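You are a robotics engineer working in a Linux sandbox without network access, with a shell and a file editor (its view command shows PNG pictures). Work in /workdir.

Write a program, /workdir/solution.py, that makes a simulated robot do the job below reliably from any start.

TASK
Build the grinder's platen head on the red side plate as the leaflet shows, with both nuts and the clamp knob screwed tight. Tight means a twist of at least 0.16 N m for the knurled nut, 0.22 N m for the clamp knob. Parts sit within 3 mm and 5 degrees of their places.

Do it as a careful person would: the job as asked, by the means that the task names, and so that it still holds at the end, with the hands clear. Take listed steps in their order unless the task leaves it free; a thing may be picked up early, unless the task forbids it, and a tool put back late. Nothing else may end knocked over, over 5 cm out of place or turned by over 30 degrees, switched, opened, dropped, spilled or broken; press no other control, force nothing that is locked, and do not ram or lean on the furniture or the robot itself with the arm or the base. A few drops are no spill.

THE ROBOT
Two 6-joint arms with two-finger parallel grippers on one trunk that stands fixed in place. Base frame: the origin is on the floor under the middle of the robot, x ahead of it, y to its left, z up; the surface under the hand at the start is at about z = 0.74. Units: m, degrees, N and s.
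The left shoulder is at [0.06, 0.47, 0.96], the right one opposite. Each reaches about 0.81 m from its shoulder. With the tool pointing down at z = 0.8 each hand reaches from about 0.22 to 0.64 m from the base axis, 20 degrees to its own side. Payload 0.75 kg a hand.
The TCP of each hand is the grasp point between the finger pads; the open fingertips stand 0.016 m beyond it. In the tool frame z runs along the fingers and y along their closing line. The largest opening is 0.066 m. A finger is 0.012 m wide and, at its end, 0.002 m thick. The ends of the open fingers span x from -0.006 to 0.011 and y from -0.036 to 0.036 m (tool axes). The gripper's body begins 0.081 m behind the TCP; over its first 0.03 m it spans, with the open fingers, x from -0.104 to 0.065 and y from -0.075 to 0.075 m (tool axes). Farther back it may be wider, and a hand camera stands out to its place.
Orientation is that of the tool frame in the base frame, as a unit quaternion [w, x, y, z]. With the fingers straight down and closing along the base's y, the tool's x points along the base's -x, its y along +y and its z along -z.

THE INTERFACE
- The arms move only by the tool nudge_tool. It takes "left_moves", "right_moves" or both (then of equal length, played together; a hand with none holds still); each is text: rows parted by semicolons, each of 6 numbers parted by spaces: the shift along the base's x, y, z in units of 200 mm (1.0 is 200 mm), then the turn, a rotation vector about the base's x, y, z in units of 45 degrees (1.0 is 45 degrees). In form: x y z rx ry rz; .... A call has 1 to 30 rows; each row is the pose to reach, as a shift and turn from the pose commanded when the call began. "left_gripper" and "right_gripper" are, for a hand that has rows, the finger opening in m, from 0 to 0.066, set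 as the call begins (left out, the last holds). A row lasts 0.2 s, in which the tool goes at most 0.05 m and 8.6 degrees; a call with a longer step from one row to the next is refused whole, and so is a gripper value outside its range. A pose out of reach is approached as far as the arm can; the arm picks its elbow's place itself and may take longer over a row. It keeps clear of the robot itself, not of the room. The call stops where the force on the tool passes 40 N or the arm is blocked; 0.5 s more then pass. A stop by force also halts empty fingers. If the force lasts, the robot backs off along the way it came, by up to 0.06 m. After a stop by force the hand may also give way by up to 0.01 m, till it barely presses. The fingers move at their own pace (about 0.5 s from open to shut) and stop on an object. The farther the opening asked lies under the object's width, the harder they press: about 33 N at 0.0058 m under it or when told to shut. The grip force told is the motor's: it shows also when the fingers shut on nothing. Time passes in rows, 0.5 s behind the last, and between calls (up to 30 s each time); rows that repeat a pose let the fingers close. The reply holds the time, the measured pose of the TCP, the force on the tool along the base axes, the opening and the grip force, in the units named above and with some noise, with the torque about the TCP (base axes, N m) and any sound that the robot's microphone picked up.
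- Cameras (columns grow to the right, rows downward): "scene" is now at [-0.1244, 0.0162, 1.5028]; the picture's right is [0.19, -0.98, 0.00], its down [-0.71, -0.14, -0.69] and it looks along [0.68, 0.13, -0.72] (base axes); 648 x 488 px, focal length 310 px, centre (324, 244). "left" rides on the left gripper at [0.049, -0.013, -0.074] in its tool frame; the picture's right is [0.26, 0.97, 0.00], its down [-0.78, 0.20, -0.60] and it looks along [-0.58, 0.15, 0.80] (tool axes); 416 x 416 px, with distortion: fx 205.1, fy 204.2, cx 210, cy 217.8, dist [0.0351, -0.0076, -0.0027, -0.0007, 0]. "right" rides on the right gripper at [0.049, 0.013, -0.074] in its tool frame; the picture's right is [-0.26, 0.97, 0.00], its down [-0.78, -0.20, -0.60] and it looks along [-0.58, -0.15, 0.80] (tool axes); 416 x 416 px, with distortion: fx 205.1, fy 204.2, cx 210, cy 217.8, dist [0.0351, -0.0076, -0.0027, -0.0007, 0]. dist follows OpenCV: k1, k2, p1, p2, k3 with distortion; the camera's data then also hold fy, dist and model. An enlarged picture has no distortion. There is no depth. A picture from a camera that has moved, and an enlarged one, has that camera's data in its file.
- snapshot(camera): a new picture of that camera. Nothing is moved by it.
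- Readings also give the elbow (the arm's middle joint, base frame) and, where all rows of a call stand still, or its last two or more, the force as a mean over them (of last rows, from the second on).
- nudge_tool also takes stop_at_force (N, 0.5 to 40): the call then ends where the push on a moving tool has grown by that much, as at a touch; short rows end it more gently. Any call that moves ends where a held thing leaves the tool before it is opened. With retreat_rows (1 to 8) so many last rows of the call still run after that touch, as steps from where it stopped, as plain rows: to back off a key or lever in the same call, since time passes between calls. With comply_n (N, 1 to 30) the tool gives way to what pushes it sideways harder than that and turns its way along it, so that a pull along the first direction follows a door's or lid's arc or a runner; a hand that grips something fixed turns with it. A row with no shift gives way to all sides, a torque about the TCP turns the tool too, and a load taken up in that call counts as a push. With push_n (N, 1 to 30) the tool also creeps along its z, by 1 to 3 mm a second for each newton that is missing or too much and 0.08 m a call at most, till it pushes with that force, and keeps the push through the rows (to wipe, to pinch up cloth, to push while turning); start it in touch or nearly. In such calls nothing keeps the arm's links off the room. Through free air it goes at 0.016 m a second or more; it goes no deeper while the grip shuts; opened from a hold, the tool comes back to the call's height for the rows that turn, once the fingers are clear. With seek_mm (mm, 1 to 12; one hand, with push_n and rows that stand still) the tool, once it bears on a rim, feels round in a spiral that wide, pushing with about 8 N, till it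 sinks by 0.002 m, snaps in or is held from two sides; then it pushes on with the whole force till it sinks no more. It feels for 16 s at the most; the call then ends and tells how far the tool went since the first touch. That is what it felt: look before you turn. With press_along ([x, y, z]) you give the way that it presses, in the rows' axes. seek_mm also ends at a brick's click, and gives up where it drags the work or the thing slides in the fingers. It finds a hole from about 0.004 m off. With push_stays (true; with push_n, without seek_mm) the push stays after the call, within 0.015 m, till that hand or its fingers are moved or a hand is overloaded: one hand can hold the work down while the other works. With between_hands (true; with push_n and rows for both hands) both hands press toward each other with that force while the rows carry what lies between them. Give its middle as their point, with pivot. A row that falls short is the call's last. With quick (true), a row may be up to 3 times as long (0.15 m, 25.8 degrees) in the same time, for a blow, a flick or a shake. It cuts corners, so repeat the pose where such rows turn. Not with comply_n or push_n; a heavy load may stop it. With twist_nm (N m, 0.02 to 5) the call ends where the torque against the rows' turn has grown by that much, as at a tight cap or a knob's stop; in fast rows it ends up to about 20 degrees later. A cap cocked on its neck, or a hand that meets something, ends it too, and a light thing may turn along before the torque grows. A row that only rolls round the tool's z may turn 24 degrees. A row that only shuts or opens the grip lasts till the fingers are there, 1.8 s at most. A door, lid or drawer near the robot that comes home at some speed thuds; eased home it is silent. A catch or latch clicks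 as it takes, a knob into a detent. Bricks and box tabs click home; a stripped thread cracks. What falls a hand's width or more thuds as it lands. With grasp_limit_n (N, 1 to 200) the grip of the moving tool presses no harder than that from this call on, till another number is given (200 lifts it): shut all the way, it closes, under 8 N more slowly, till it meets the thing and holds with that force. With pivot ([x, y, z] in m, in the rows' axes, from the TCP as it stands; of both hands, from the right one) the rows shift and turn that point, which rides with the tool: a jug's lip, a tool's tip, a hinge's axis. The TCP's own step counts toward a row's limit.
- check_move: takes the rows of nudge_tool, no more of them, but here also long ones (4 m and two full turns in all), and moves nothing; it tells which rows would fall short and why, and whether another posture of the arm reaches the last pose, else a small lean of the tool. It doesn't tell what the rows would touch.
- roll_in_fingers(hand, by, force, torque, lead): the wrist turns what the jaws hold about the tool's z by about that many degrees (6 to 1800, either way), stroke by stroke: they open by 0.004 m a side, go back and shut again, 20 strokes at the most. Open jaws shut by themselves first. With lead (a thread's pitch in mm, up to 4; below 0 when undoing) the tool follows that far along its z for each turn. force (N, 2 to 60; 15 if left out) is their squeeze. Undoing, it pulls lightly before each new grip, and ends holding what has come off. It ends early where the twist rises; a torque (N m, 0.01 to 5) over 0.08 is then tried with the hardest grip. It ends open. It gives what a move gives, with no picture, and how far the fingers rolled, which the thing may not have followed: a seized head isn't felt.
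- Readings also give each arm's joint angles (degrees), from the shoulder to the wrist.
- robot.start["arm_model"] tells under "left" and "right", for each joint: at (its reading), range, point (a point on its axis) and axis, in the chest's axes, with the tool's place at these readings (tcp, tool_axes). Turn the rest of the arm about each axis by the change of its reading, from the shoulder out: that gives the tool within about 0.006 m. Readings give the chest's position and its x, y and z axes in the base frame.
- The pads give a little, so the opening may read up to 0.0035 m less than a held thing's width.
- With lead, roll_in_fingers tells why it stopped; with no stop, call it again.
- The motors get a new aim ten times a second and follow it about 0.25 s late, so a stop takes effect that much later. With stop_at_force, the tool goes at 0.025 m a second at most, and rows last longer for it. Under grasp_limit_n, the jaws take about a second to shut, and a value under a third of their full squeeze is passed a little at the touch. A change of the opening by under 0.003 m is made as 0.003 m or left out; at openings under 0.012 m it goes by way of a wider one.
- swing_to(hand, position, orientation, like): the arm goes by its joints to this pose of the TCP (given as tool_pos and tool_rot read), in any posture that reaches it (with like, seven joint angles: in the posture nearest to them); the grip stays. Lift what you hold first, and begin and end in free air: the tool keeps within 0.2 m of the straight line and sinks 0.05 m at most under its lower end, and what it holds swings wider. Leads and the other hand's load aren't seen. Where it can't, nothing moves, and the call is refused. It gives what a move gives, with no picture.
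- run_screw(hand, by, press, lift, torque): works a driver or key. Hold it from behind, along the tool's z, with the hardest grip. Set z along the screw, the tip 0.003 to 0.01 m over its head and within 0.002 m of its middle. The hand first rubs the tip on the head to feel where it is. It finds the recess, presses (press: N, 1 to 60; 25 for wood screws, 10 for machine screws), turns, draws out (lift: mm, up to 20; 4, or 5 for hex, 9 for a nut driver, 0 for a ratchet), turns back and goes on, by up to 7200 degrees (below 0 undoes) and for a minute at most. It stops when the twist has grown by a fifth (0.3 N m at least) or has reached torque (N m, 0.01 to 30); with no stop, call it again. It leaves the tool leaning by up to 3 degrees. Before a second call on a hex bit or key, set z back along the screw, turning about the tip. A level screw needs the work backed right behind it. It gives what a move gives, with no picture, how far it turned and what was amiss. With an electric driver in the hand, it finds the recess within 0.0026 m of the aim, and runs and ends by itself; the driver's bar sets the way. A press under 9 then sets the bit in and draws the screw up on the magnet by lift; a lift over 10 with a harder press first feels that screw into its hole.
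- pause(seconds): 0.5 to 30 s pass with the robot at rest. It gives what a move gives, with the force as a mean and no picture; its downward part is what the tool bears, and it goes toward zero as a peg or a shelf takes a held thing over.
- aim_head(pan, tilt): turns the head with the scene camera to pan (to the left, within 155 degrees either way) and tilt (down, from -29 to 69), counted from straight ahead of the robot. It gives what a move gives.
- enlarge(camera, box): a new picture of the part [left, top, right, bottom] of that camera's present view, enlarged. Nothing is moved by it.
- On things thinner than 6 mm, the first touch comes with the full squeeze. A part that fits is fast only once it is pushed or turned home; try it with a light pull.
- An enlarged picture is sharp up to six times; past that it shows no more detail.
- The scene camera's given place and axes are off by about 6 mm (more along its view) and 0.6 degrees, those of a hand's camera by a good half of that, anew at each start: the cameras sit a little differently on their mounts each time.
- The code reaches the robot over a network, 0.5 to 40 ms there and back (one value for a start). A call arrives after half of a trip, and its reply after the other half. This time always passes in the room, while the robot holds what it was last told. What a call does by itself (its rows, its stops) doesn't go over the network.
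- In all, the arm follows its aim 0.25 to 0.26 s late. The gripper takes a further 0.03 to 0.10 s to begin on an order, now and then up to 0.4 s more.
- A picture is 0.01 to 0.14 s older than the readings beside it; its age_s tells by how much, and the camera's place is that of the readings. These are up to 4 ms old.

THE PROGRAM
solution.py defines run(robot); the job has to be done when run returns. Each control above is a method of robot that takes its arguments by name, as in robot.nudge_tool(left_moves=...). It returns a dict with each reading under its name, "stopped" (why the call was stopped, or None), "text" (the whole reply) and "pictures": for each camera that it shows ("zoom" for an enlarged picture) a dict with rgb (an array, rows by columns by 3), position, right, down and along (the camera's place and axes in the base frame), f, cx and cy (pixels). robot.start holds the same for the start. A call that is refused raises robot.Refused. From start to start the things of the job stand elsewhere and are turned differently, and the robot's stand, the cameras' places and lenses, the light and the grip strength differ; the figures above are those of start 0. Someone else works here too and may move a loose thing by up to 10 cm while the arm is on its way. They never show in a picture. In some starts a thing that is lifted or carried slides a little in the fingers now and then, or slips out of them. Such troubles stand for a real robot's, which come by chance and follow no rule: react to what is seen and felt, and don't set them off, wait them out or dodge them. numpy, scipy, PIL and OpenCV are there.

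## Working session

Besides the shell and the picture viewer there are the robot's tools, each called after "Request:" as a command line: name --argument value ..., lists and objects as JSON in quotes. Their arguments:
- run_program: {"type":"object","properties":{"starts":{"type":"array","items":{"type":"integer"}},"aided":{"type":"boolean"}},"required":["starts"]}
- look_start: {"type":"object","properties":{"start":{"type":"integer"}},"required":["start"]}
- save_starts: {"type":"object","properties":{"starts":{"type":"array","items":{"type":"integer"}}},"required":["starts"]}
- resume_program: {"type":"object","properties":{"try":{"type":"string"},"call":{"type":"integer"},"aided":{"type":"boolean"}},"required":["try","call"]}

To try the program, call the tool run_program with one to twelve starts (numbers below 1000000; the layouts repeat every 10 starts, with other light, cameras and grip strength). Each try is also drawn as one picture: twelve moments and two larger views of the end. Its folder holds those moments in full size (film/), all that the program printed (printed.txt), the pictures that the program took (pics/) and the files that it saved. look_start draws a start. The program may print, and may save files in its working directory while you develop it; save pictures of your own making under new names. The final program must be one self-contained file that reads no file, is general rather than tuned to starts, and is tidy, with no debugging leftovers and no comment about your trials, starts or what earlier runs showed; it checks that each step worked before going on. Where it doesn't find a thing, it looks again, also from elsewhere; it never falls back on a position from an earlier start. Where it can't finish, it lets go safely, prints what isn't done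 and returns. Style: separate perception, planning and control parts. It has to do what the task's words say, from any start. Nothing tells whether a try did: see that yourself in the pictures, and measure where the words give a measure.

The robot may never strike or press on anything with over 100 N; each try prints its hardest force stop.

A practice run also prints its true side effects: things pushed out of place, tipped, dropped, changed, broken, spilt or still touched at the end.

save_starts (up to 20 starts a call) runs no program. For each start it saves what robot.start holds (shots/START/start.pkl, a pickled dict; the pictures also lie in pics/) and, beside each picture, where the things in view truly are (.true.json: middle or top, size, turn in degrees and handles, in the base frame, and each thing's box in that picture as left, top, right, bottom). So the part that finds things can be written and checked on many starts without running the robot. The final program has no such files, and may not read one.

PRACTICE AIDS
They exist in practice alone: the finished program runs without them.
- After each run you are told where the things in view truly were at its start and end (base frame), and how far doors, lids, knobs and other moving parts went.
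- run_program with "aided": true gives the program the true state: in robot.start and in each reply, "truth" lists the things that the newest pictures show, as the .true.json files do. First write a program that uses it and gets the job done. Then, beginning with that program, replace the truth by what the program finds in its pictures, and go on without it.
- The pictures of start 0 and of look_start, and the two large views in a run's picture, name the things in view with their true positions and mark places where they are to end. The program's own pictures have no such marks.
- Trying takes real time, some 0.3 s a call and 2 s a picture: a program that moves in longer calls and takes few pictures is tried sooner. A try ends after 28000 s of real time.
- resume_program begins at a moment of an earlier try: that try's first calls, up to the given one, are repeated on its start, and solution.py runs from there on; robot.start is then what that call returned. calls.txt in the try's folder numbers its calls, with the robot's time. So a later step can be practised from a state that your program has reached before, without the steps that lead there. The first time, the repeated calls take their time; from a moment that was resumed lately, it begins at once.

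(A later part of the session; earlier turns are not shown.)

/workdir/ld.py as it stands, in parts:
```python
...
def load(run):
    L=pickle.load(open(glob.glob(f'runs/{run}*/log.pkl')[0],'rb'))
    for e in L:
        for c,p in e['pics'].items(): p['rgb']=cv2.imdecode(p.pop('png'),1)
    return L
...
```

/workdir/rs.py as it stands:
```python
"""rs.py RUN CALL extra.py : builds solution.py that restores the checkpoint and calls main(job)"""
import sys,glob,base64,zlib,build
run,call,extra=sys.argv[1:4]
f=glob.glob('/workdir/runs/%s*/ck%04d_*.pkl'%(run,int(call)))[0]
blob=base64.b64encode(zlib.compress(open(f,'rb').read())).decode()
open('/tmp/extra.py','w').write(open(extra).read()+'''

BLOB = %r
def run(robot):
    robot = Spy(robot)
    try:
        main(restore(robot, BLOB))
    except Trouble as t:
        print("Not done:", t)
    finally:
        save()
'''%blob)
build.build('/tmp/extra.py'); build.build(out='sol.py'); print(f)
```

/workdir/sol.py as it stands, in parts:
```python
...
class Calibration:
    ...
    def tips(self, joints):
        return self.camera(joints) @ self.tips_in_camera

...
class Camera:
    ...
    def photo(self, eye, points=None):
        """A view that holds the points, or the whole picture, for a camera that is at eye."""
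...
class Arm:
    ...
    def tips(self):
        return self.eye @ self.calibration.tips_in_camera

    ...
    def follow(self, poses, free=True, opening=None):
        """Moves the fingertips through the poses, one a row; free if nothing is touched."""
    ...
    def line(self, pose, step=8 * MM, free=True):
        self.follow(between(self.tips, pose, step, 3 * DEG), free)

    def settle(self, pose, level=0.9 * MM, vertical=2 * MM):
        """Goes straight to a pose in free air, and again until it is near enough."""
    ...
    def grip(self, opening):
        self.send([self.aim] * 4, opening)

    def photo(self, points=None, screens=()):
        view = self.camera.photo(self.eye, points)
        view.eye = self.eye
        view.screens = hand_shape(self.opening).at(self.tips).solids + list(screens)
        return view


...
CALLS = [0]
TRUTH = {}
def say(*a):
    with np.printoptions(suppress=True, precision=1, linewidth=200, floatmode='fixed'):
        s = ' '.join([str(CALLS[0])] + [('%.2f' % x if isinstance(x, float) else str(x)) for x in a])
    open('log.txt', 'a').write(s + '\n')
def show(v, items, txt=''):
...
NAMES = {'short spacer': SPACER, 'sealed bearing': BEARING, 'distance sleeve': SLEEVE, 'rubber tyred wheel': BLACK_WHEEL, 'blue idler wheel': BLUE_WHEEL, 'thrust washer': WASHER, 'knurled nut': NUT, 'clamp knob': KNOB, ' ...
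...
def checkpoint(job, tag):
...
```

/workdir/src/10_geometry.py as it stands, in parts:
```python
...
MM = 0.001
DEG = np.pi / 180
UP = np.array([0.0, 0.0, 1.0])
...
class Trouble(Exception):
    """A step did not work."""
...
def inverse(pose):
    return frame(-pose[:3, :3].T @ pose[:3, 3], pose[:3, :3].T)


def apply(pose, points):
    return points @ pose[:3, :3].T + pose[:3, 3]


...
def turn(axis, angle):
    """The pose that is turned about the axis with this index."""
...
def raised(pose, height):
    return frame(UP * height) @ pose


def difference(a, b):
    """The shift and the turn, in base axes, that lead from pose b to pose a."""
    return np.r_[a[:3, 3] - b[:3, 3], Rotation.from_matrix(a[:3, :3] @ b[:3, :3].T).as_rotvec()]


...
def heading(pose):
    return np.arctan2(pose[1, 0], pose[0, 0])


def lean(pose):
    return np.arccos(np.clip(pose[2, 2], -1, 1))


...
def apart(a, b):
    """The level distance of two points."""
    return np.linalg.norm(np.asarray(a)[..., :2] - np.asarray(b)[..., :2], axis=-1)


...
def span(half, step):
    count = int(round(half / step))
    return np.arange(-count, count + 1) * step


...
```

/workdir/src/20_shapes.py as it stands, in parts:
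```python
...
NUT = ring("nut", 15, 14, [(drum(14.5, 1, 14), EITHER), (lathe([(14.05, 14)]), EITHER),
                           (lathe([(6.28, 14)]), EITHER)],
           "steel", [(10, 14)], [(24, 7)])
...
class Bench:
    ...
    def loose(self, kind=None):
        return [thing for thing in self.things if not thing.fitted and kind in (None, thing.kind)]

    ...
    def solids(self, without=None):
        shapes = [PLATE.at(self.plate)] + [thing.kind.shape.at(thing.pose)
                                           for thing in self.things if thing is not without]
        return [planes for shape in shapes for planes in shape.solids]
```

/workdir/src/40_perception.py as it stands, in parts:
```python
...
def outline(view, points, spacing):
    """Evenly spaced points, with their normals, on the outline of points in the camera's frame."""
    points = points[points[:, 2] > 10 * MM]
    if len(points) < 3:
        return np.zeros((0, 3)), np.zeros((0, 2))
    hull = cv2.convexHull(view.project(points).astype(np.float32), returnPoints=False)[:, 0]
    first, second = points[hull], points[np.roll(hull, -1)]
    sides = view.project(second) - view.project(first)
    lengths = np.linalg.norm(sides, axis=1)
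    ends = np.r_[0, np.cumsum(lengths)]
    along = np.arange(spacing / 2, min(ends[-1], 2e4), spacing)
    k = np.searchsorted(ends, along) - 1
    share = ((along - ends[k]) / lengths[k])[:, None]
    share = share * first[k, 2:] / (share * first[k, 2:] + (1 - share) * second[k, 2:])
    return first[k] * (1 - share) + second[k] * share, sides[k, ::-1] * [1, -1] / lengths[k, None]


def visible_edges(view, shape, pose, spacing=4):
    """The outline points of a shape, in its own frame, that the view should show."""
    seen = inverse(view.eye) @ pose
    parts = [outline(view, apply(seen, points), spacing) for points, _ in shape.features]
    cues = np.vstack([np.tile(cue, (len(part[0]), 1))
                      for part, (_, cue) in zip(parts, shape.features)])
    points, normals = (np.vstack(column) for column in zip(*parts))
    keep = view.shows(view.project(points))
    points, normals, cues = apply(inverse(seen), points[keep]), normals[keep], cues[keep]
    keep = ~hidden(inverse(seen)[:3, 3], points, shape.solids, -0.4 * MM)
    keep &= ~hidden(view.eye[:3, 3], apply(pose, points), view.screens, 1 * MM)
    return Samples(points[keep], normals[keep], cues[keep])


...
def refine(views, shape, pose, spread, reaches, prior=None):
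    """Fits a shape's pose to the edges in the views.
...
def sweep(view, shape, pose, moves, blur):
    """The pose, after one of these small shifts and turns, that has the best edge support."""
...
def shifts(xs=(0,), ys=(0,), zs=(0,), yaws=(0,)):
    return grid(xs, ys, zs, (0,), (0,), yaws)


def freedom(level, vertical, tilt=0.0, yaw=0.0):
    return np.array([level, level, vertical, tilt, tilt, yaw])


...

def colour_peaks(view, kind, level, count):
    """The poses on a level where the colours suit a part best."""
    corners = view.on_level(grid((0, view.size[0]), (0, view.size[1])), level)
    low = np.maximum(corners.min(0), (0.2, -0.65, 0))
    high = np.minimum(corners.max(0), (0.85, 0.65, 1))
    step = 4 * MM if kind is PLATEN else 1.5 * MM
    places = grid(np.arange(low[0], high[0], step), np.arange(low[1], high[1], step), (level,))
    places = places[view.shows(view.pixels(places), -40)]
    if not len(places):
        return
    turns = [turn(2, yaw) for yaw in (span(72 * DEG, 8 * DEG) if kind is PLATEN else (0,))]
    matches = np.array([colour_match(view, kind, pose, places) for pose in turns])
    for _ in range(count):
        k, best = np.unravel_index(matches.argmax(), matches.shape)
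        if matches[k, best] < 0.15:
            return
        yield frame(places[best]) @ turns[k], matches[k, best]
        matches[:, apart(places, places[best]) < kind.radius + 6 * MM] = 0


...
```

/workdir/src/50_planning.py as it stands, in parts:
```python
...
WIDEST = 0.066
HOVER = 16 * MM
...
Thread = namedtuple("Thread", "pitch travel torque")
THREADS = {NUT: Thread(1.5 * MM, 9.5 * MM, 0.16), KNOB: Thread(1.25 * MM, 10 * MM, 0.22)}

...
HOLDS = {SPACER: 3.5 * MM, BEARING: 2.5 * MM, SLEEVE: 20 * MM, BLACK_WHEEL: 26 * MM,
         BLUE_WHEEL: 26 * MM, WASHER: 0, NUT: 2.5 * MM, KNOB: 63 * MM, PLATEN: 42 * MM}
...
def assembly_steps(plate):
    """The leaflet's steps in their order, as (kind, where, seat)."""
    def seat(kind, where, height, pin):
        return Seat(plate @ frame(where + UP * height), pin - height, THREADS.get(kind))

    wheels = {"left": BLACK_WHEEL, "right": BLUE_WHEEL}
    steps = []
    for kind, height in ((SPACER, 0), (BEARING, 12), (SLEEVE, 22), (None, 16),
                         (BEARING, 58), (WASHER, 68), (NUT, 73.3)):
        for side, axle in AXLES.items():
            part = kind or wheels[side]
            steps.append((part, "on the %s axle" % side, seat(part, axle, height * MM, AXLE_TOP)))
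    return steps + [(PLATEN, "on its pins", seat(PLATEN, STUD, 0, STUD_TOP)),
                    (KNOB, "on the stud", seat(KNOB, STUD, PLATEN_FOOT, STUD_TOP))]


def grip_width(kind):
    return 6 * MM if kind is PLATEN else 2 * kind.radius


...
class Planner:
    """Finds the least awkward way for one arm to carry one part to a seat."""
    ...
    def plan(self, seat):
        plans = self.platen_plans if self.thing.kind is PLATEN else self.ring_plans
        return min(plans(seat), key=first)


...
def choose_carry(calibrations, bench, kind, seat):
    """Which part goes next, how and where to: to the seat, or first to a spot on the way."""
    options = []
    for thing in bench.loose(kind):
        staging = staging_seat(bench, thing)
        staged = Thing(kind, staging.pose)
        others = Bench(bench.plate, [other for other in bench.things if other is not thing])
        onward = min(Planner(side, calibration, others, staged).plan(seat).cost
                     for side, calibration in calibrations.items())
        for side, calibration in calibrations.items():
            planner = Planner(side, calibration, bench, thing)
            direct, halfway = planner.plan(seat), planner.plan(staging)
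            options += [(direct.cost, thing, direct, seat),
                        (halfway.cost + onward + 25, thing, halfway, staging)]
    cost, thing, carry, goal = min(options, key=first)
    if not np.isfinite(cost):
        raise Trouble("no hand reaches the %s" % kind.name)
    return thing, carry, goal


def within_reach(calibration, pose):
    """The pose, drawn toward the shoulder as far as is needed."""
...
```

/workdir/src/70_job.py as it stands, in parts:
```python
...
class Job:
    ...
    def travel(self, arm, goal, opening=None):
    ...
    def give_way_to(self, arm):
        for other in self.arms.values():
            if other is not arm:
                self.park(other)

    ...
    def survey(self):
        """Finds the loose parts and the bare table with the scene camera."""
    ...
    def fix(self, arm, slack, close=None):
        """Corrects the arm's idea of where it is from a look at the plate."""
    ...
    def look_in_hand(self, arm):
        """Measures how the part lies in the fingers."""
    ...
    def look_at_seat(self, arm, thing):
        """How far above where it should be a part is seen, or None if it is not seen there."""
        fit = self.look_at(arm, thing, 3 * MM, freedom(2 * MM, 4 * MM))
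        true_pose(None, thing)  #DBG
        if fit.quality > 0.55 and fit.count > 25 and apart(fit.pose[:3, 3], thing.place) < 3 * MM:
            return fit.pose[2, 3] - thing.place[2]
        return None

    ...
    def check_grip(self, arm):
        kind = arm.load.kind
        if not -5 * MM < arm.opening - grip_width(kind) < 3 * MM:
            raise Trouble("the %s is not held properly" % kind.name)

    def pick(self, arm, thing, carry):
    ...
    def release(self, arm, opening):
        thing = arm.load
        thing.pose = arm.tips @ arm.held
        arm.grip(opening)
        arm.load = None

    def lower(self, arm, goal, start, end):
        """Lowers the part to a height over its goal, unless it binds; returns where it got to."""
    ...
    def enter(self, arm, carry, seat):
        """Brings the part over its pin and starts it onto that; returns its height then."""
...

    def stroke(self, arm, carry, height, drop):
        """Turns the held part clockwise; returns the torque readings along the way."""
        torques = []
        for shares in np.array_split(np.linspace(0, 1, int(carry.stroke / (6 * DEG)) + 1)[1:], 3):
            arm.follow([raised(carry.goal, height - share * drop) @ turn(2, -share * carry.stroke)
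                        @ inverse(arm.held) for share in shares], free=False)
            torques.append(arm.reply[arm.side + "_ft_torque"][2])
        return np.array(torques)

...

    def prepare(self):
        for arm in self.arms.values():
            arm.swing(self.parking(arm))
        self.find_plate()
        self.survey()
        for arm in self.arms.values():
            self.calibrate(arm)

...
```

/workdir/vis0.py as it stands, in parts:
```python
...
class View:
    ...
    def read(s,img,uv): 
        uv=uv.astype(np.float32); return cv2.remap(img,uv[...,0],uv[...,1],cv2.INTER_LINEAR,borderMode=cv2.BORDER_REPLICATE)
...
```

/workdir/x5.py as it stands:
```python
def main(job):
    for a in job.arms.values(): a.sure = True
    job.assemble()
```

```bash
cd /workdir && cut -c1-170 runs/018_start0/log.txt
```

```text
443 CARRY nut left cost 12.70 tilt 22.00 22.00 from [ 393.7 -101.9  757.0] -59.73 to [493.3  79.9 869.3] 8.00 stroke 100.00
447  look nut 0.87 124 [ 0.5 -2.0  1.3] [0.0 0.0 0.0]
454  look nut 0.72 190 [-0.9  0.1 -1.0] [-0.0  0.0 -0.0]
464  at grasp [-0.3  0.2 -0.9]
465  gripped 29.00 33.30 [-0.1  0.2 -1.1]
467  look nut 0.71 204 [ 0.5 -0.5  0.4] [-0.1 -0.2 -0.0]
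467    truth [-2.5 11.6 -1.1] tilt 0 mine 0.45 at [0.391, -0.091, 0.784]
470  fix 0.86 651 [-0.4  0.1 -0.5] [ 0.0  0.0 -0.2]
471  look nut 0.69 201 [-0.1 -0.0 -0.1] [-0.0  0.2  0.0]
471    truth [-4.5  9.6  0.6] tilt 0 mine 0.38 at [0.489, 0.09, 0.902]
472  at entry [-0.1 -0.1 -1.7]
472    truth [-4.2  9.2  0.5] tilt 0 mine 0.32 at [0.489, 0.089, 0.891]
473   lower 5.90 [0.4 0.1 2.9] 29.00
476   stroke 0 9.08 [0.08, 0.07, 0.12] 0 29.00 [([0.49, 0.09, 0.885], -127.0, 0)]
479  look nut 0.71 204 [ 1.0  0.6 -1.3] [-0.0  0.0  0.0]
479    truth [-3.3 10.1 -0.4] tilt 0 mine 0.00 at [0.49, 0.09, 0.885]
483   stroke 1 8.67 [0.05, 0.11, 0.04] 0 28.30 [([0.49, 0.09, 0.885], 133.0, 0)]
489   stroke 2 8.25 [0.04, 0.05, 0.09] 0 29.00 [([0.49, 0.09, 0.885], 33.0, 0)]
495   stroke 3 7.83 [0.08, 0.08, 0.08] 0 28.80 [([0.49, 0.09, 0.884], -69.0, 0)]
501   stroke 4 7.42 [0.11, 0.05, 0.05] 0 28.30 [([0.49, 0.09, 0.884], -169.0, 0)]
504  look nut 0.70 200 [ 1.1  0.7 -1.1] [-0.0  0.0 -0.0]
504    truth [-3.3 10.1  0.3] tilt 0 mine 0.00 at [0.49, 0.09, 0.884]
509   stroke 5 7.00 [0.07, 0.13, 0.09] 0 29.00 [([0.49, 0.09, 0.883], 91.0, 0)]
515   stroke 6 6.58 [0.07, 0.08, 0.09] 0 28.60 [([0.49, 0.09, 0.883], -9.0, 0)]
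521   stroke 7 6.17 [0.07, 0.07, 0.08] 0 28.30 [([0.49, 0.09, 0.882], -109.0, 0)]
528   stroke 8 5.75 [0.1, 0.07, 0.07] 0 29.00 [([0.49, 0.09, 0.882], 150.0, 0)]
531  look nut 0.73 197 [ 1.3  0.8 -1.2] [-0.0  0.0 -0.0]
531    truth [-3.3 10.1 -0.1] tilt 0 mine 0.00 at [0.49, 0.09, 0.882]
536   stroke 9 5.33 [0.12, 0.07, 0.08] 0 28.50 [([0.49, 0.09, 0.882], 49.0, 0)]
542   stroke 10 4.92 [0.04, 0.05, 0.08] 0 28.30 [([0.49, 0.09, 0.881], -50.0, 0)]
549   stroke 11 4.50 [0.08, 0.1, 0.11] 0 29.00 [([0.49, 0.09, 0.881], -150.0, 0)]
555   stroke 12 4.08 [0.11, 0.06, 0.09] 0 28.50 [([0.49, 0.09, 0.88], 109.0, 0)]
558  look nut 0.71 206 [ 1.0  0.6 -1.4] [-0.0  0.0  0.0]
558    truth [-3.3 10.1 -0.4] tilt 0 mine 0.00 at [0.49, 0.09, 0.88]
562   stroke 13 3.67 [0.08, 0.08, 0.08] 0 28.30 [([0.49, 0.09, 0.88], 10.0, 0)]
568   stroke 14 3.25 [0.07, 0.11, 0.09] 0 29.00 [([0.49, 0.09, 0.88], -89.0, 0)]
574   stroke 15 2.83 [0.06, 0.13, 0.11] 0 28.60 [([0.49, 0.09, 0.879], 169.0, 0)]
580   stroke 16 2.42 [0.1, 0.08, 0.11] 0 28.30 [([0.49, 0.09, 0.879], 70.0, 0)]
583  look nut 0.71 206 [ 1.1  0.6 -1.1] [-0.0  0.0 -0.0]
583    truth [-3.3 10.1  0.3] tilt 0 mine 0.00 at [0.49, 0.09, 0.879]
587   stroke 17 2.00 [0.09, 0.08, 0.09] 0 29.00 [([0.49, 0.09, 0.878], -30.0, 0)]
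593   stroke 18 1.58 [0.12, 0.09, 0.08] 0 28.50 [([0.49, 0.09, 0.878], -133.0, 0)]
599   stroke 19 1.17 [0.08, 0.06, 0.08] 0 28.60 [([0.49, 0.09, 0.877], 126.0, 0)]
605   stroke 20 0.75 [0.06, 0.07, 0.05] 0 29.00 [([0.49, 0.09, 0.877], 26.0, 0)]
608  look nut 0.72 197 [ 1.1  0.7 -1.0] [-0.0  0.0  0.0]
608    truth [-3.3 10.1 -0.1] tilt 0 mine 0.00 at [0.49, 0.09, 0.877]
612   stroke 21 0.33 [0.26, 0.31, 0.19] 1 29.00 [([0.49, 0.09, 0.877], -26.0, 0)]
618   stroke 22 0.00 [0.34, 0.29, 0.23] 2 27.90 [([0.49, 0.09, 0.877], -26.0, 0)]
621  look nut 0.68 197 [ 1.0  0.7 -0.5] [-0.0  0.0  0.0]
621    truth [-3.3 10.1  0.7] tilt 0 mine 0.00 at [0.49, 0.09, 0.877]
623  look nut 0.83 197 [ 1.4  0.9 -1.0] [-0.0  0.0 -0.0]
623    truth [-3.3 10.1  0.7] tilt 0 mine 0.00 at [0.49, 0.09, 0.877]
623 CARRY nut right cost 9.69 tilt 15.00 15.00 from [ 390.3 -163.8  757.0] 42.83 to [ 493.2 -100.1  869.3] 90.49 stroke 100.00
626  look nut 0.83 129 [-0.4 -0.9 -0.7] [-0.0  0.0 -0.0]
628  look nut 0.84 210 [0.3 0.0 0.4] [-0.0  0.0  0.0]
630  at grasp [ 1.0 -0.7 -1.0]
631  gripped 28.30 32.80 [ 0.6 -1.0 -1.1]
633  look nut 0.75 215 [ 0.7 -1.2  0.6] [-0.6 -0.1  0.0]
633    truth [-3.4 11.8 -0.2] tilt 0 mine 0.81 at [0.386, -0.155, 0.788]
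636  fix 0.85 704 [-0.6 -0.2 -0.8] [0.1 0.1 0.3]
637  look nut 0.76 221 [-0.0 -0.0  0.0] [ 0.2  0.1 -0.0]
637    truth [-2.0 10.4  1.3] tilt 0 mine 0.42 at [0.49, -0.091, 0.904]
641  at entry [-0.7 -0.7 -1.0]
641    truth [-2.6  9.8  0.8] tilt 0 mine 0.30 at [0.49, -0.091, 0.892]
642   lower 5.90 [-0.5  0.4  2.3] 28.30
645   stroke 0 9.08 [0.07, 0.08, 0.1] 0 28.30 [([0.49, -0.09, 0.885], -146.0, 0)]
648  look nut 0.75 211 [-0.4  0.9 -1.2] [-0.0 -0.0 -0.0]
648    truth [-3.2 10.1 -0.4] tilt 0 mine 0.00 at [0.49, -0.09, 0.885]
653   stroke 1 8.67 [0.07, 0.07, 0.06] 0 29.00 [([0.49, -0.09, 0.885], 114.0, 0)]
659   stroke 2 8.25 [0.09, 0.09, 0.06] 0 28.60 [([0.49, -0.09, 0.885], 13.0, 0)]
667   stroke 3 7.83 [0.09, 0.06, 0.06] 0 28.30 [([0.49, -0.09, 0.884], -87.0, 0)]
673   stroke 4 7.42 [0.11, 0.06, 0.1] 0 29.00 [([0.49, -0.09, 0.884], 172.0, 0)]
676  look nut 0.72 217 [-0.3  0.7 -1.6] [-0.0 -0.0  0.0]
676    truth [-3.2 10.1  0.3] tilt 0 mine 0.00 at [0.49, -0.09, 0.884]
680   stroke 5 7.00 [0.03, 0.1, 0.08] 0 28.30 [([0.49, -0.09, 0.883], 68.0, 0)]
686   stroke 6 6.58 [0.06, 0.08, 0.06] 0 28.60 [([0.49, -0.09, 0.883], -32.0, 0)]
692   stroke 7 6.17 [0.08, 0.07, 0.11] 0 29.00 [([0.49, -0.09, 0.882], -133.0, 0)]
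698   stroke 8 5.75 [0.05, 0.04, 0.12] 0 28.30 [([0.49, -0.09, 0.882], 126.0, 0)]
701  look nut 0.74 213 [-0.5  0.5 -1.4] [-0.0 -0.0  0.0]
701    truth [-3.2 10.1 -0.1] tilt 0 mine 0.00 at [0.49, -0.09, 0.882]
705   stroke 9 5.33 [0.07, 0.08, 0.12] 0 29.00 [([0.49, -0.09, 0.882], 26.0, 0)]
711   stroke 10 4.92 [0.09, 0.06, 0.1] 0 28.80 [([0.49, -0.09, 0.881], -75.0, 0)]
717   stroke 11 4.50 [0.08, 0.08, 0.06] 0 28.30 [([0.49, -0.09, 0.881], -176.0, 0)]
723   stroke 12 4.08 [0.07, 0.1, 0.08] 0 29.00 [([0.49, -0.09, 0.88], 84.0, 0)]
726  look nut 0.74 225 [-0.5  0.6 -1.3] [-0.0 -0.0 -0.0]
726    truth [-3.2 10.1 -0.4] tilt 0 mine 0.00 at [0.49, -0.09, 0.88]
731   stroke 13 3.67 [0.09, 0.1, 0.07] 0 28.60 [([0.49, -0.09, 0.88], -20.0, 0)]
737   stroke 14 3.25 [0.05, 0.08, 0.08] 0 28.30 [([0.49, -0.09, 0.879], -118.0, 0)]
743   stroke 15 2.83 [0.08, 0.07, 0.12] 0 29.00 [([0.49, -0.09, 0.879], 142.0, 0)]
749   stroke 16 2.42 [0.07, 0.07, 0.06] 0 28.60 [([0.49, -0.09, 0.879], 41.0, 0)]
752  look nut 0.78 219 [ 0.3  1.0 -1.6] [-0.0 -0.0 -0.0]
752    truth [-3.2 10.1  0.3] tilt 0 mine 0.00 at [0.49, -0.09, 0.879]
757   stroke 17 2.00 [0.07, 0.07, 0.1] 0 28.30 [([0.49, -0.09, 0.878], -58.0, 0)]
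763   stroke 18 1.58 [0.04, 0.05, 0.1] 0 29.00 [([0.49, -0.09, 0.878], -158.0, 0)]
769   stroke 19 1.17 [0.08, 0.11, 0.1] 0 28.60 [([0.49, -0.09, 0.877], 101.0, 0)]
775   stroke 20 0.75 [0.1, 0.1, 0.08] 0 28.30 [([0.49, -0.09, 0.877], 2.0, 0)]
778  look nut 0.73 211 [-0.1  0.9 -1.2] [-0.0 -0.0 -0.0]
778    truth [-3.2 10.1 -0.1] tilt 0 mine 0.00 at [0.49, -0.09, 0.877]
782   stroke 21 0.33 [0.29, 0.57, 0.1] 1 25.30 [([0.49, -0.09, 0.877], -46.0, 0)]
788 STOPPED stopped in row 5 (right hand): the held thing left the tool; the commanded pose is now the measured one
788 TROUBLE the right hand was stopped: stopped in row 5 (right hand): the held thing left the tool; the commanded pose is now the measured one
798 found [('platen', 0.98, [666, -185]), ('clamp knob', 0.83, [535, 210])]
799 TROUBLE no nut was found
805 found [('platen', 0.98, [666, -185]), ('clamp knob', 0.81, [535, 210])]
806 TROUBLE no nut was found
812 found [('platen', 0.98, [666, -185]), ('clamp knob', 0.83, [535, 210])]
813 TROUBLE no nut was found
819 found [('platen', 0.98, [666, -185]), ('clamp knob', 0.83, [535, 210])]
820 TROUBLE no nut was found
826 found [('platen', 0.98, [666, -185]), ('clamp knob', 0.81, [535, 210])]
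827 TROUBLE no nut was found
833 found [('platen', 0.98, [666, -185]), ('clamp knob', 0.81, [535, 210])]
```

```bash
cd /workdir && python3 - <<'EOF'
def sub(path, old, new):
    s=open(path).read(); assert s.count(old)==1,(path,old,s.count(old)); open(path,'w').write(s.replace(old,new))
P='/workdir/src/40_perception.py'
s=open(P).read()
a=s.index('    first, second = points[hull]'); b=s.index('def visible_edges')
s=s[:a]+s[a:b].replace('first','heads').replace('second','tails')+s[b:]
s=s.replace('''def colour_peaks(''','''def fit_on_pin(view, kind, seat, reach):
    """Fits a part that may be anywhere on its pin, up to reach above its seat."""
    near = span(3 * MM, 1.5 * MM)
    start = sweep(view, kind.shape, raised(seat, reach / 2), shifts(near, near, span(reach / 2, 1 * MM)), 2)
    return max((refine([view], kind.shape, pose, freedom(2 * MM, 4 * MM, 3 * DEG), (6, 4, 2.5, 2))
                for pose in (seat, start)), key=lambda fit: fit.quality)


def colour_peaks(''')
open(P,'w').write(s)
P='/workdir/src/70_job.py'
s=open(P).read()
a=s.index('    def stroke(self'); b=s.index('    def prepare(self)')
s=s[:a]+'''    def stroke(self, arm, carry, angle, piece, torques, limit):
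        """Turns the held part clockwise, piece by piece, until the twist passes the limit.

        Returns the angle that was turned and the last twist beyond that of free running.
        """
        pose, pieces = arm.load.pose, int(np.ceil(angle / piece))
        for angles in np.linspace(0, angle, pieces * int(piece / (6 * DEG)) + 1)[1:].reshape(pieces, -1):
            arm.follow([pose @ turn(2, -turned) @ inverse(arm.held) for turned in angles], free=False)
            torques.append(arm.reply[arm.side + "_ft_torque"][2])
            twisting = torques[-1] - min(np.median(torques), 0.12)
            if twisting > limit:
                break
        return angles[-1], twisting

    def screw(self, arm, thing, carry, seat, height):
        """Runs a part down its thread from a height, stroke by stroke, until it is tight."""
        thread = seat.thread
        torques, turned, stiff, firm = [], 0.0, 0, 0
        for count in range(120):
            if not arm.load:
                arm.settle(raised(carry.goal, height) @ carry.grasp, 1.5 * MM, 2.5 * MM)
                arm.grip(0.0)
                arm.load, arm.held = thing, inverse(carry.grasp)
                self.check_grip(arm)
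            thing.pose = raised(carry.goal, height - (4 if turned < np.pi else 1.5) * MM)
            if stiff:
                angle, twisting = self.stroke(arm, carry, 26 * DEG, 13 * DEG, torques, 1.6 * thread.torque)
            else:
                piece = (37 if height > 1.2 * thread.pitch else 19) * DEG
                angle, twisting = self.stroke(arm, carry, carry.stroke, piece, torques, 0.6 * thread.torque)
            stiff = stiff + 1 if twisting > 0.6 * thread.torque else 0
            firm = firm + (twisting > thread.torque) if stiff else 0
            turned += angle
            height = max(height - thread.pitch * angle / (2 * np.pi), 0.0)
            say("  stroke", count, height * 1000, angle / DEG, np.round(torques[-3:], 2).tolist(), stiff, firm, arm.opening * 1000, [(t['centre'], t['yaw'], t['tilt']) for t in TRUTH.get('now', []) if NAMES.get(t['name']) is thing.kind and apart(t['centre'], seat.pose[:3, 3]) < 0.03])  #DBG
            self.release(arm, carry.opening)
            thing.pose = raised(carry.goal, height)
            arm.follow([thing.pose @ turn(2, back) @ carry.grasp
                        for back in np.linspace(-angle, 0, int(angle / (7 * DEG)) + 2)])
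            done = firm >= 3 or stiff >= 8
            if done or count % 4 == 0:
                above = self.look_at_seat(arm, thing)
                if above is None:
                    raise Trouble("the %s is not on its thread" % thing.kind.name)
                if done and height + above > 3.5 * MM:
                    raise Trouble("the %s is jammed" % thing.kind.name)
                if abs(above) > 2.5 * MM:
                    height = max(height + above, 0.0)
            if done:
                if not firm:
                    print("The %s is at its stop, but its twist reads low." % thing.kind.name)
                return
            if turned * thread.pitch / (2 * np.pi) > 2 * thread.travel:
                break
        raise Trouble("the %s did not come tight" % thing.kind.name)

    def withdraw(self, arm, thing, carry, seat):
        """Lifts the open hand off a part that it has put down, and checks the part's seat."""
        top = max(thing.kind.height, seat.entry) + carry.goal[2, 3]
        arm.line(raised(arm.tips, top + HOVER - arm.tips[2, 3]), 10 * MM)
        thing.pose = carry.goal
        if seat.entry:
            above = self.look_at_seat(arm, thing)
            if above is None or above > 3.5 * MM:
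                raise Trouble("the %s is not seated" % thing.kind.name)
            thing.fitted = True

    def put(self, arm, carry, seat):
        thing = arm.load
        if seat.entry:
            height = self.enter(arm, carry, seat)
        else:
            height = HOVER
            self.travel(arm, raised(carry.goal, height) @ inverse(arm.held))
            self.look_in_hand(arm)
        if seat.thread:
            self.screw(arm, thing, carry, seat, seat.thread.travel)
        else:
            self.lower(arm, carry.goal, height, -1.5 * MM)
            self.release(arm, carry.opening)
        self.withdraw(arm, thing, carry, seat)

    # ---- the steps ----------------------------------------------------------------------

    def stand_clear(self):
        """Lets go and lifts the hands."""
        for arm in self.arms.values():
            if arm.load:
                self.release(arm, min(max(arm.opening, grip_width(arm.load.kind)) + 14 * MM, WIDEST))
            if arm.tips[2, 3] < 0.92:
                arm.line(within_reach(arm.calibration, raised(arm.tips, 0.92 - arm.tips[2, 3])))

    def take_up(self, thing, seat):
        """Looks whether a part is on its pin after some trouble, and goes on from there."""
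        kind = thing.kind
        thing.pose = seat.pose
        carry = min((Planner(side, arm.calibration, self.bench, thing).plan(seat)
                     for side, arm in self.arms.items()), key=first)
        arm = self.arms[carry.side]
        self.give_way_to(arm)
        rise = max(kind.height, seat.entry) + seat.entry * bool(seat.thread) + HOVER - HOLDS[kind]
        self.travel(arm, raised(carry.goal @ carry.grasp, rise), carry.opening)
        self.fix(arm, 4 * MM)
        hull = apply(carry.goal, kind.hull)
        view = arm.photo(np.vstack([hull - 8 * MM, hull + 8 * MM + seat.entry * UP]), self.bench.solids(thing))
        fit = fit_on_pin(view, kind, carry.goal, seat.entry)
        show(view, [(kind.shape, fit.pose)], "part pin %.2f" % fit.quality)  #DBG
        height = fit.pose[2, 3] - seat.pose[2, 3]
        say(" on pin", fit.quality, fit.count, difference(fit.pose, carry.goal)[:3] * 1000)  #DBG
        if fit.quality < 0.6 or fit.count < 25 or apart(fit.pose[:3, 3], thing.place) > 4 * MM:
            return False
        thing.pose = fit.pose
        if seat.thread:
            self.screw(arm, thing, carry, seat, np.clip(height, 0, seat.thread.travel))
            self.withdraw(arm, thing, carry, seat)
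        elif height < 3.5 * MM:
            thing.pose, thing.fitted = carry.goal, True
        return True

    def bring(self, kind, seat):
        """Gets a part of this kind onto its seat, and tries anew after each trouble."""
        calibrations = {side: arm.calibration for side, arm in self.arms.items()}
        thing, near_seat, trouble = None, False, None
        for _ in range(10):
            try:
                if trouble:
                    self.stand_clear()
                    if not (near_seat and self.take_up(thing, seat)):
                        near_seat = False
                        self.survey()
                    elif thing.fitted:
                        return
                    trouble = None
                thing, carry, goal = choose_carry(calibrations, self.bench, kind, seat)
                arm = self.arms[carry.side]
                say("CARRY", kind.name, carry.side, "cost", float(carry.cost), "tilt", 180 - lean(carry.grasp) / DEG, 180 - lean(carry.approach) / DEG, "from", carry.source[:3, 3] * 1000, heading(carry.source) / DEG, "to", carry.goal[:3, 3] * 1000, heading(carry.goal) / DEG, "stroke", carry.stroke / DEG)  #DBG
                self.give_way_to(arm)
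                self.pick(arm, thing, carry)
                near_seat = goal is seat
                self.put(arm, carry, goal)
                if thing.fitted:
                    return
            except (Trouble, self.robot.Refused) as error:
                trouble = error
                say("TROUBLE", trouble)  #DBG
                print(CALLS[0], str(trouble)[:100])  #DBG
                checkpoint(self, 'trouble')  #DBG
        raise Trouble(trouble)

'''+s[b:]
open(P,'w').write(s)
sub('/workdir/src/50_planning.py','''    options = []
    for thing in bench.loose(kind):
''','''    if not bench.loose(kind):
        raise Trouble("no %s was found" % kind.name)
    options = []
    for thing in bench.loose(kind):
''')
sub('/workdir/src/50_planning.py','Thread(1.5 * MM, 9.5 * MM, 0.16)','Thread(1.5 * MM, 9 * MM, 0.16)')
sub('/workdir/src/50_planning.py','(NUT, 73.3)','(NUT, 73.5)')
EOF
ls runs/018_start0/ck*; python3 rs.py 018_start0 623 x5.py
```

```text
runs/018_start0/ck0443_nut.pkl
runs/018_start0/ck0623_nut.pkl
runs/018_start0/ck0788_trouble.pkl
runs/018_start0/ck0799_trouble.pkl
runs/018_start0/ck0806_trouble.pkl
runs/018_start0/ck0813_trouble.pkl
runs/018_start0/ck0820_trouble.pkl
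runs/018_start0/ck0827_trouble.pkl
/workdir/runs/018_start0/ck0623_nut.pkl
```

Request:
resume_program --try "018_start0" --call 623 --aided true

```text
start 0: the program ran to its end; ended at 1666 s after 309 calls; force stops 0; side effects: none; picture: runs/019_start0/film.png
truly, at the start (base frame, m): short spacer middle [0.409, 0.233, 0.763], turned -96.0 degrees; sealed bearing middle [0.422, 0.357, 0.762], turned -96.0 degrees; distance sleeve middle [0.452, -0.095, 0.775], turned -93.0 degrees; rubber tyred wheel middle [0.382, -0.292, 0.764], turned -77.0 degrees; sealed bearing middle [0.484, 0.35, 0.762], turned -96.0 degrees; thrust washer middle [0.546, 0.344, 0.759], turned -96.0 degrees; short spacer middle [0.471, 0.227, 0.763], turned -96.0 degrees; sealed bearing middle [0.416, 0.295, 0.762], turned -96.0 degrees; distance sleeve middle [0.449, -0.157, 0.775], turned -93.0 degrees; blue idler wheel middle [0.639, -0.301, 0.764], turned -71.0 degrees; sealed bearing middle [0.478, 0.289, 0.762], turned -96.0 degrees; thrust washer middle [0.539, 0.282, 0.759], turned -96.0 degrees; flat platen middle [0.652, -0.174, 0.772], turned -96.0 degrees; knurled nut middle [0.391, -0.092, 0.764], turned -93.0 degrees; knurled nut middle [0.387, -0.154, 0.764], turned -93.0 degrees; clamp knob middle [0.533, 0.221, 0.795], turned -96.0 degrees
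truly, at the end (base frame, m): rubber tyred wheel middle [0.49, 0.09, 0.836], turned -22.0 degrees; sealed bearing middle [0.49, -0.09, 0.859], turned -147.0 degrees; blue idler wheel middle [0.49, -0.09, 0.836], turned -84.0 degrees; sealed bearing middle [0.49, 0.09, 0.859], turned -114.0 degrees; flat platen middle [0.494, 0.0, 0.828], turned -90.0 degrees; knurled nut middle [0.49, 0.09, 0.877], turned -26.0 degrees; knurled nut middle [0.49, -0.09, 0.877], turned -45.0 degrees; clamp knob middle [0.533, 0.221, 0.795], turned -96.0 degrees; bearing board middle [0.477, 0.289, 0.755], turned -96.0 degrees; leaflet middle [0.834, 0.317, 0.873], turned -88.0 degrees; sleeve board middle [0.419, -0.124, 0.754], turned -93.0 degrees
833 the clamp knob is not where it was
844 the clamp knob is not where it was
855 the clamp knob is not where it was
866 the clamp knob is not where it was
877 the clamp knob is not where it was
888 the clamp knob is not where it was
899 the clamp knob is not where it was
910 the clamp knob is not where it was
921 the clamp knob is not where it was
932 the clamp knob is not where it was
Not done: the clamp knob is not where it was
```

```bash
cd /workdir && awk '$1>755' runs/019_start0/log.txt | cut -c1-170 
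```

```text
762   stroke 18 1.08 100.00 [0.08, 0.06, 0.09] 0 0 29.00 [([0.49, -0.09, 0.878], -156.0, 0)]
771   stroke 19 0.67 100.00 [0.09, 0.11, 0.09] 0 0 28.60 [([0.49, -0.09, 0.877], 102.0, 0)]
780   stroke 20 0.25 100.00 [0.09, 0.07, 0.08] 0 0 28.30 [([0.49, -0.09, 0.877], 3.0, 0)]
783  look nut 0.76 218 [-0.5  0.3 -1.2] [-0.0 -0.0  0.0]
783    truth [-3.2 10.1  0.2] tilt 0 mine 0.00 at [0.49, -0.09, 0.877]
786   stroke 21 0.11 33.33 [0.08, 0.08, 0.27] 1 1 29.00 [([0.49, -0.09, 0.877], -30.0, 0)]
791   stroke 22 0.00 26.00 [0.27, 0.33, 0.34] 2 2 28.20 [([0.49, -0.09, 0.877], -40.0, 0)]
795   stroke 23 0.00 13.00 [0.33, 0.34, 0.36] 3 3 29.00 [([0.49, -0.09, 0.877], -46.0, 0)]
798  look nut 0.79 214 [-0.6  0.6 -1.0] [-0.0  0.0  0.0]
798    truth [-3.2 10.1  0.5] tilt 0 mine 0.00 at [0.49, -0.09, 0.877]
800  look nut 0.88 225 [-0.8  0.3 -1.3] [-0.0  0.0  0.0]
800    truth [-3.2 10.1  0.5] tilt 0 mine 0.00 at [0.49, -0.09, 0.877]
800 CARRY platen right cost 14.17 tilt 20.00 21.14 from [ 666.2 -185.5  739.8] -6.31 to [507.3 -10.1 796.0] -0.01 stroke 0.00
802  look platen 0.79 264 [-0.3 -0.2  1.4] [-0.0 -0.0 -0.5]
805  look platen 0.87 302 [ 0.1  0.1 -0.2] [-0.0 -0.0  0.0]
809  at grasp [ 0.9  0.3 -0.2]
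810  gripped 5.70 32.80 [-0.1  0.4 -0.2]
812  look platen 0.82 213 [-0.1 -0.6  0.4] [ 0.3 -0.3 -0.3]
812    truth [-2.8 10.3 -1.5] tilt 6 mine 5.85 at [0.648, -0.177, 0.784]
815  fix 0.99 150 [-0.5 -0.1  0.1] [ 0.2  0.0 -0.1]
816  look platen 0.93 237 [-0.1 -0.2  0.3] [-0.5  0.0  0.3]
816    truth [-2.2 10.6  0.2] tilt 2 mine 1.95 at [0.489, -0.001, 0.85]
823  at entry [-0.7 -1.2 -7.1]
823    truth [-2.7 11.4 -0.2] tilt 1 mine 0.68 at [0.493, 0.0, 0.845]
824   lower 11.50 [ 0.4 -0.8  1.2] 5.70
825   lower 5.61 [-0.5 -0.8 -4.0] 5.70
826   lower -1.50 [-0.2 -0.5  1.6] 5.70
829  look platen 0.63 235 [-1.5 -2.4  3.4] [-0.0 -0.0  0.0]
829    truth [-2.5 10.1 -0.0] tilt 0 mine 0.00 at [0.494, 0.0, 0.828]
829 CARRY clamp knob left cost 26.90 tilt 36.00 36.00 from [535.3 210.0 757.1] -28.68 to [507.3 -10.1 804.0] -17.03 stroke 60.00
833  look clamp knob 0.44 88 [-1.3  0.3  0.4] [0.0 0.0 0.0]
833 TROUBLE the clamp knob is not where it was
841 found [('clamp knob', 0.81, [535, 210])]
842 CARRY clamp knob left cost 26.90 tilt 36.00 36.00 from [535.3 210.1 757.1] -28.67 to [507.3 -10.1 804.0] -17.03 stroke 60.00
844  look clamp knob 0.44 88 [-1.1  0.7  0.3] [0.0 0.0 0.0]
844 TROUBLE the clamp knob is not where it was
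852 found [('clamp knob', 0.83, [535, 210])]
853 CARRY clamp knob left cost 26.90 tilt 36.00 36.00 from [535.3 210.1 757.1] -28.67 to [507.3 -10.1 804.0] -17.03 stroke 60.00
855  look clamp knob 0.46 89 [-1.0  0.3  0.1] [-0.0  0.0  0.0]
855 TROUBLE the clamp knob is not where it was
863 found [('clamp knob', 0.81, [535, 210])]
864 CARRY clamp knob left cost 26.90 tilt 36.00 36.00 from [535.3 210.1 757.1] -28.67 to [507.3 -10.1 804.0] -17.03 stroke 60.00
866  look clamp knob 0.47 93 [-1.2  0.4  0.1] [-0.0  0.0 -0.0]
866 TROUBLE the clamp knob is not where it was
874 found [('clamp knob', 0.83, [535, 210])]
875 CARRY clamp knob left cost 26.90 tilt 36.00 36.00 from [535.3 210.1 757.1] -28.67 to [507.3 -10.1 804.0] -17.03 stroke 60.00
877  look clamp knob 0.43 88 [-1.2  0.5  0.3] [0.0 0.0 0.0]
877 TROUBLE the clamp knob is not where it was
885 found [('clamp knob', 0.83, [535, 210])]
886 CARRY clamp knob left cost 26.90 tilt 36.00 36.00 from [535.3 210.1 757.1] -28.67 to [507.3 -10.1 804.0] -17.03 stroke 60.00
888  look clamp knob 0.42 87 [-0.9  0.3  0.3] [0.0 0.0 0.0]
888 TROUBLE the clamp knob is not where it was
896 found [('clamp knob', 0.81, [535, 210])]
897 CARRY clamp knob left cost 26.90 tilt 36.00 36.00 from [535.2 210.1 757.1] -28.67 to [507.3 -10.1 804.0] -17.03 stroke 60.00
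899  look clamp knob 0.45 89 [-0.8  0.6  0.4] [0.0 0.0 0.0]
899 TROUBLE the clamp knob is not where it was
907 found [('clamp knob', 0.81, [535, 210])]
908 CARRY clamp knob left cost 26.90 tilt 36.00 36.00 from [535.3 210.1 757.1] -28.67 to [507.3 -10.1 804.0] -17.03 stroke 60.00
910  look clamp knob 0.42 85 [-1.2  0.4  0.3] [0.0 0.0 0.0]
910 TROUBLE the clamp knob is not where it was
918 found [('clamp knob', 0.79, [535, 210])]
919 CARRY clamp knob left cost 26.90 tilt 36.00 36.00 from [535.3 210.1 757.1] -28.67 to [507.3 -10.1 804.0] -17.03 stroke 60.00
921  look clamp knob 0.42 82 [-1.1  0.5  0.5] [ 0.0  0.0 -0.0]
921 TROUBLE the clamp knob is not where it was
929 found [('clamp knob', 0.83, [535, 210])]
930 CARRY clamp knob left cost 26.90 tilt 36.00 36.00 from [535.2 210.1 757.1] -28.67 to [507.3 -10.1 804.0] -17.03 stroke 60.00
932  look clamp knob 0.47 91 [-0.3  0.5  0.4] [-0.0  0.0  0.0]
932 TROUBLE the clamp knob is not where it was
```

```bash
cd /workdir; ls; wc -l src/*.py
```

```text
an1.py
an2.py
an3.py
an4.py
an5.py
ba1.py
ba2.py
build.py
col0.py
det0.py
dv.py
fing0.py
geo0.py
kin0.py
ld.py
lib0.py
mont.py
nut0.py
pics
plat0.py
poses0.pkl
rs.py
runs
shots
sol.py
solution.py
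src
start0
vis0.py
x1.py
x2.py
x3.py
x4.py
x5.py
  132 src/10_geometry.py
  201 src/20_shapes.py
  124 src/30_arm_model.py
  343 src/40_perception.py
  194 src/50_planning.py
  146 src/60_control.py
  410 src/70_job.py
   73 src/90_dbg.py
 1623 total
```

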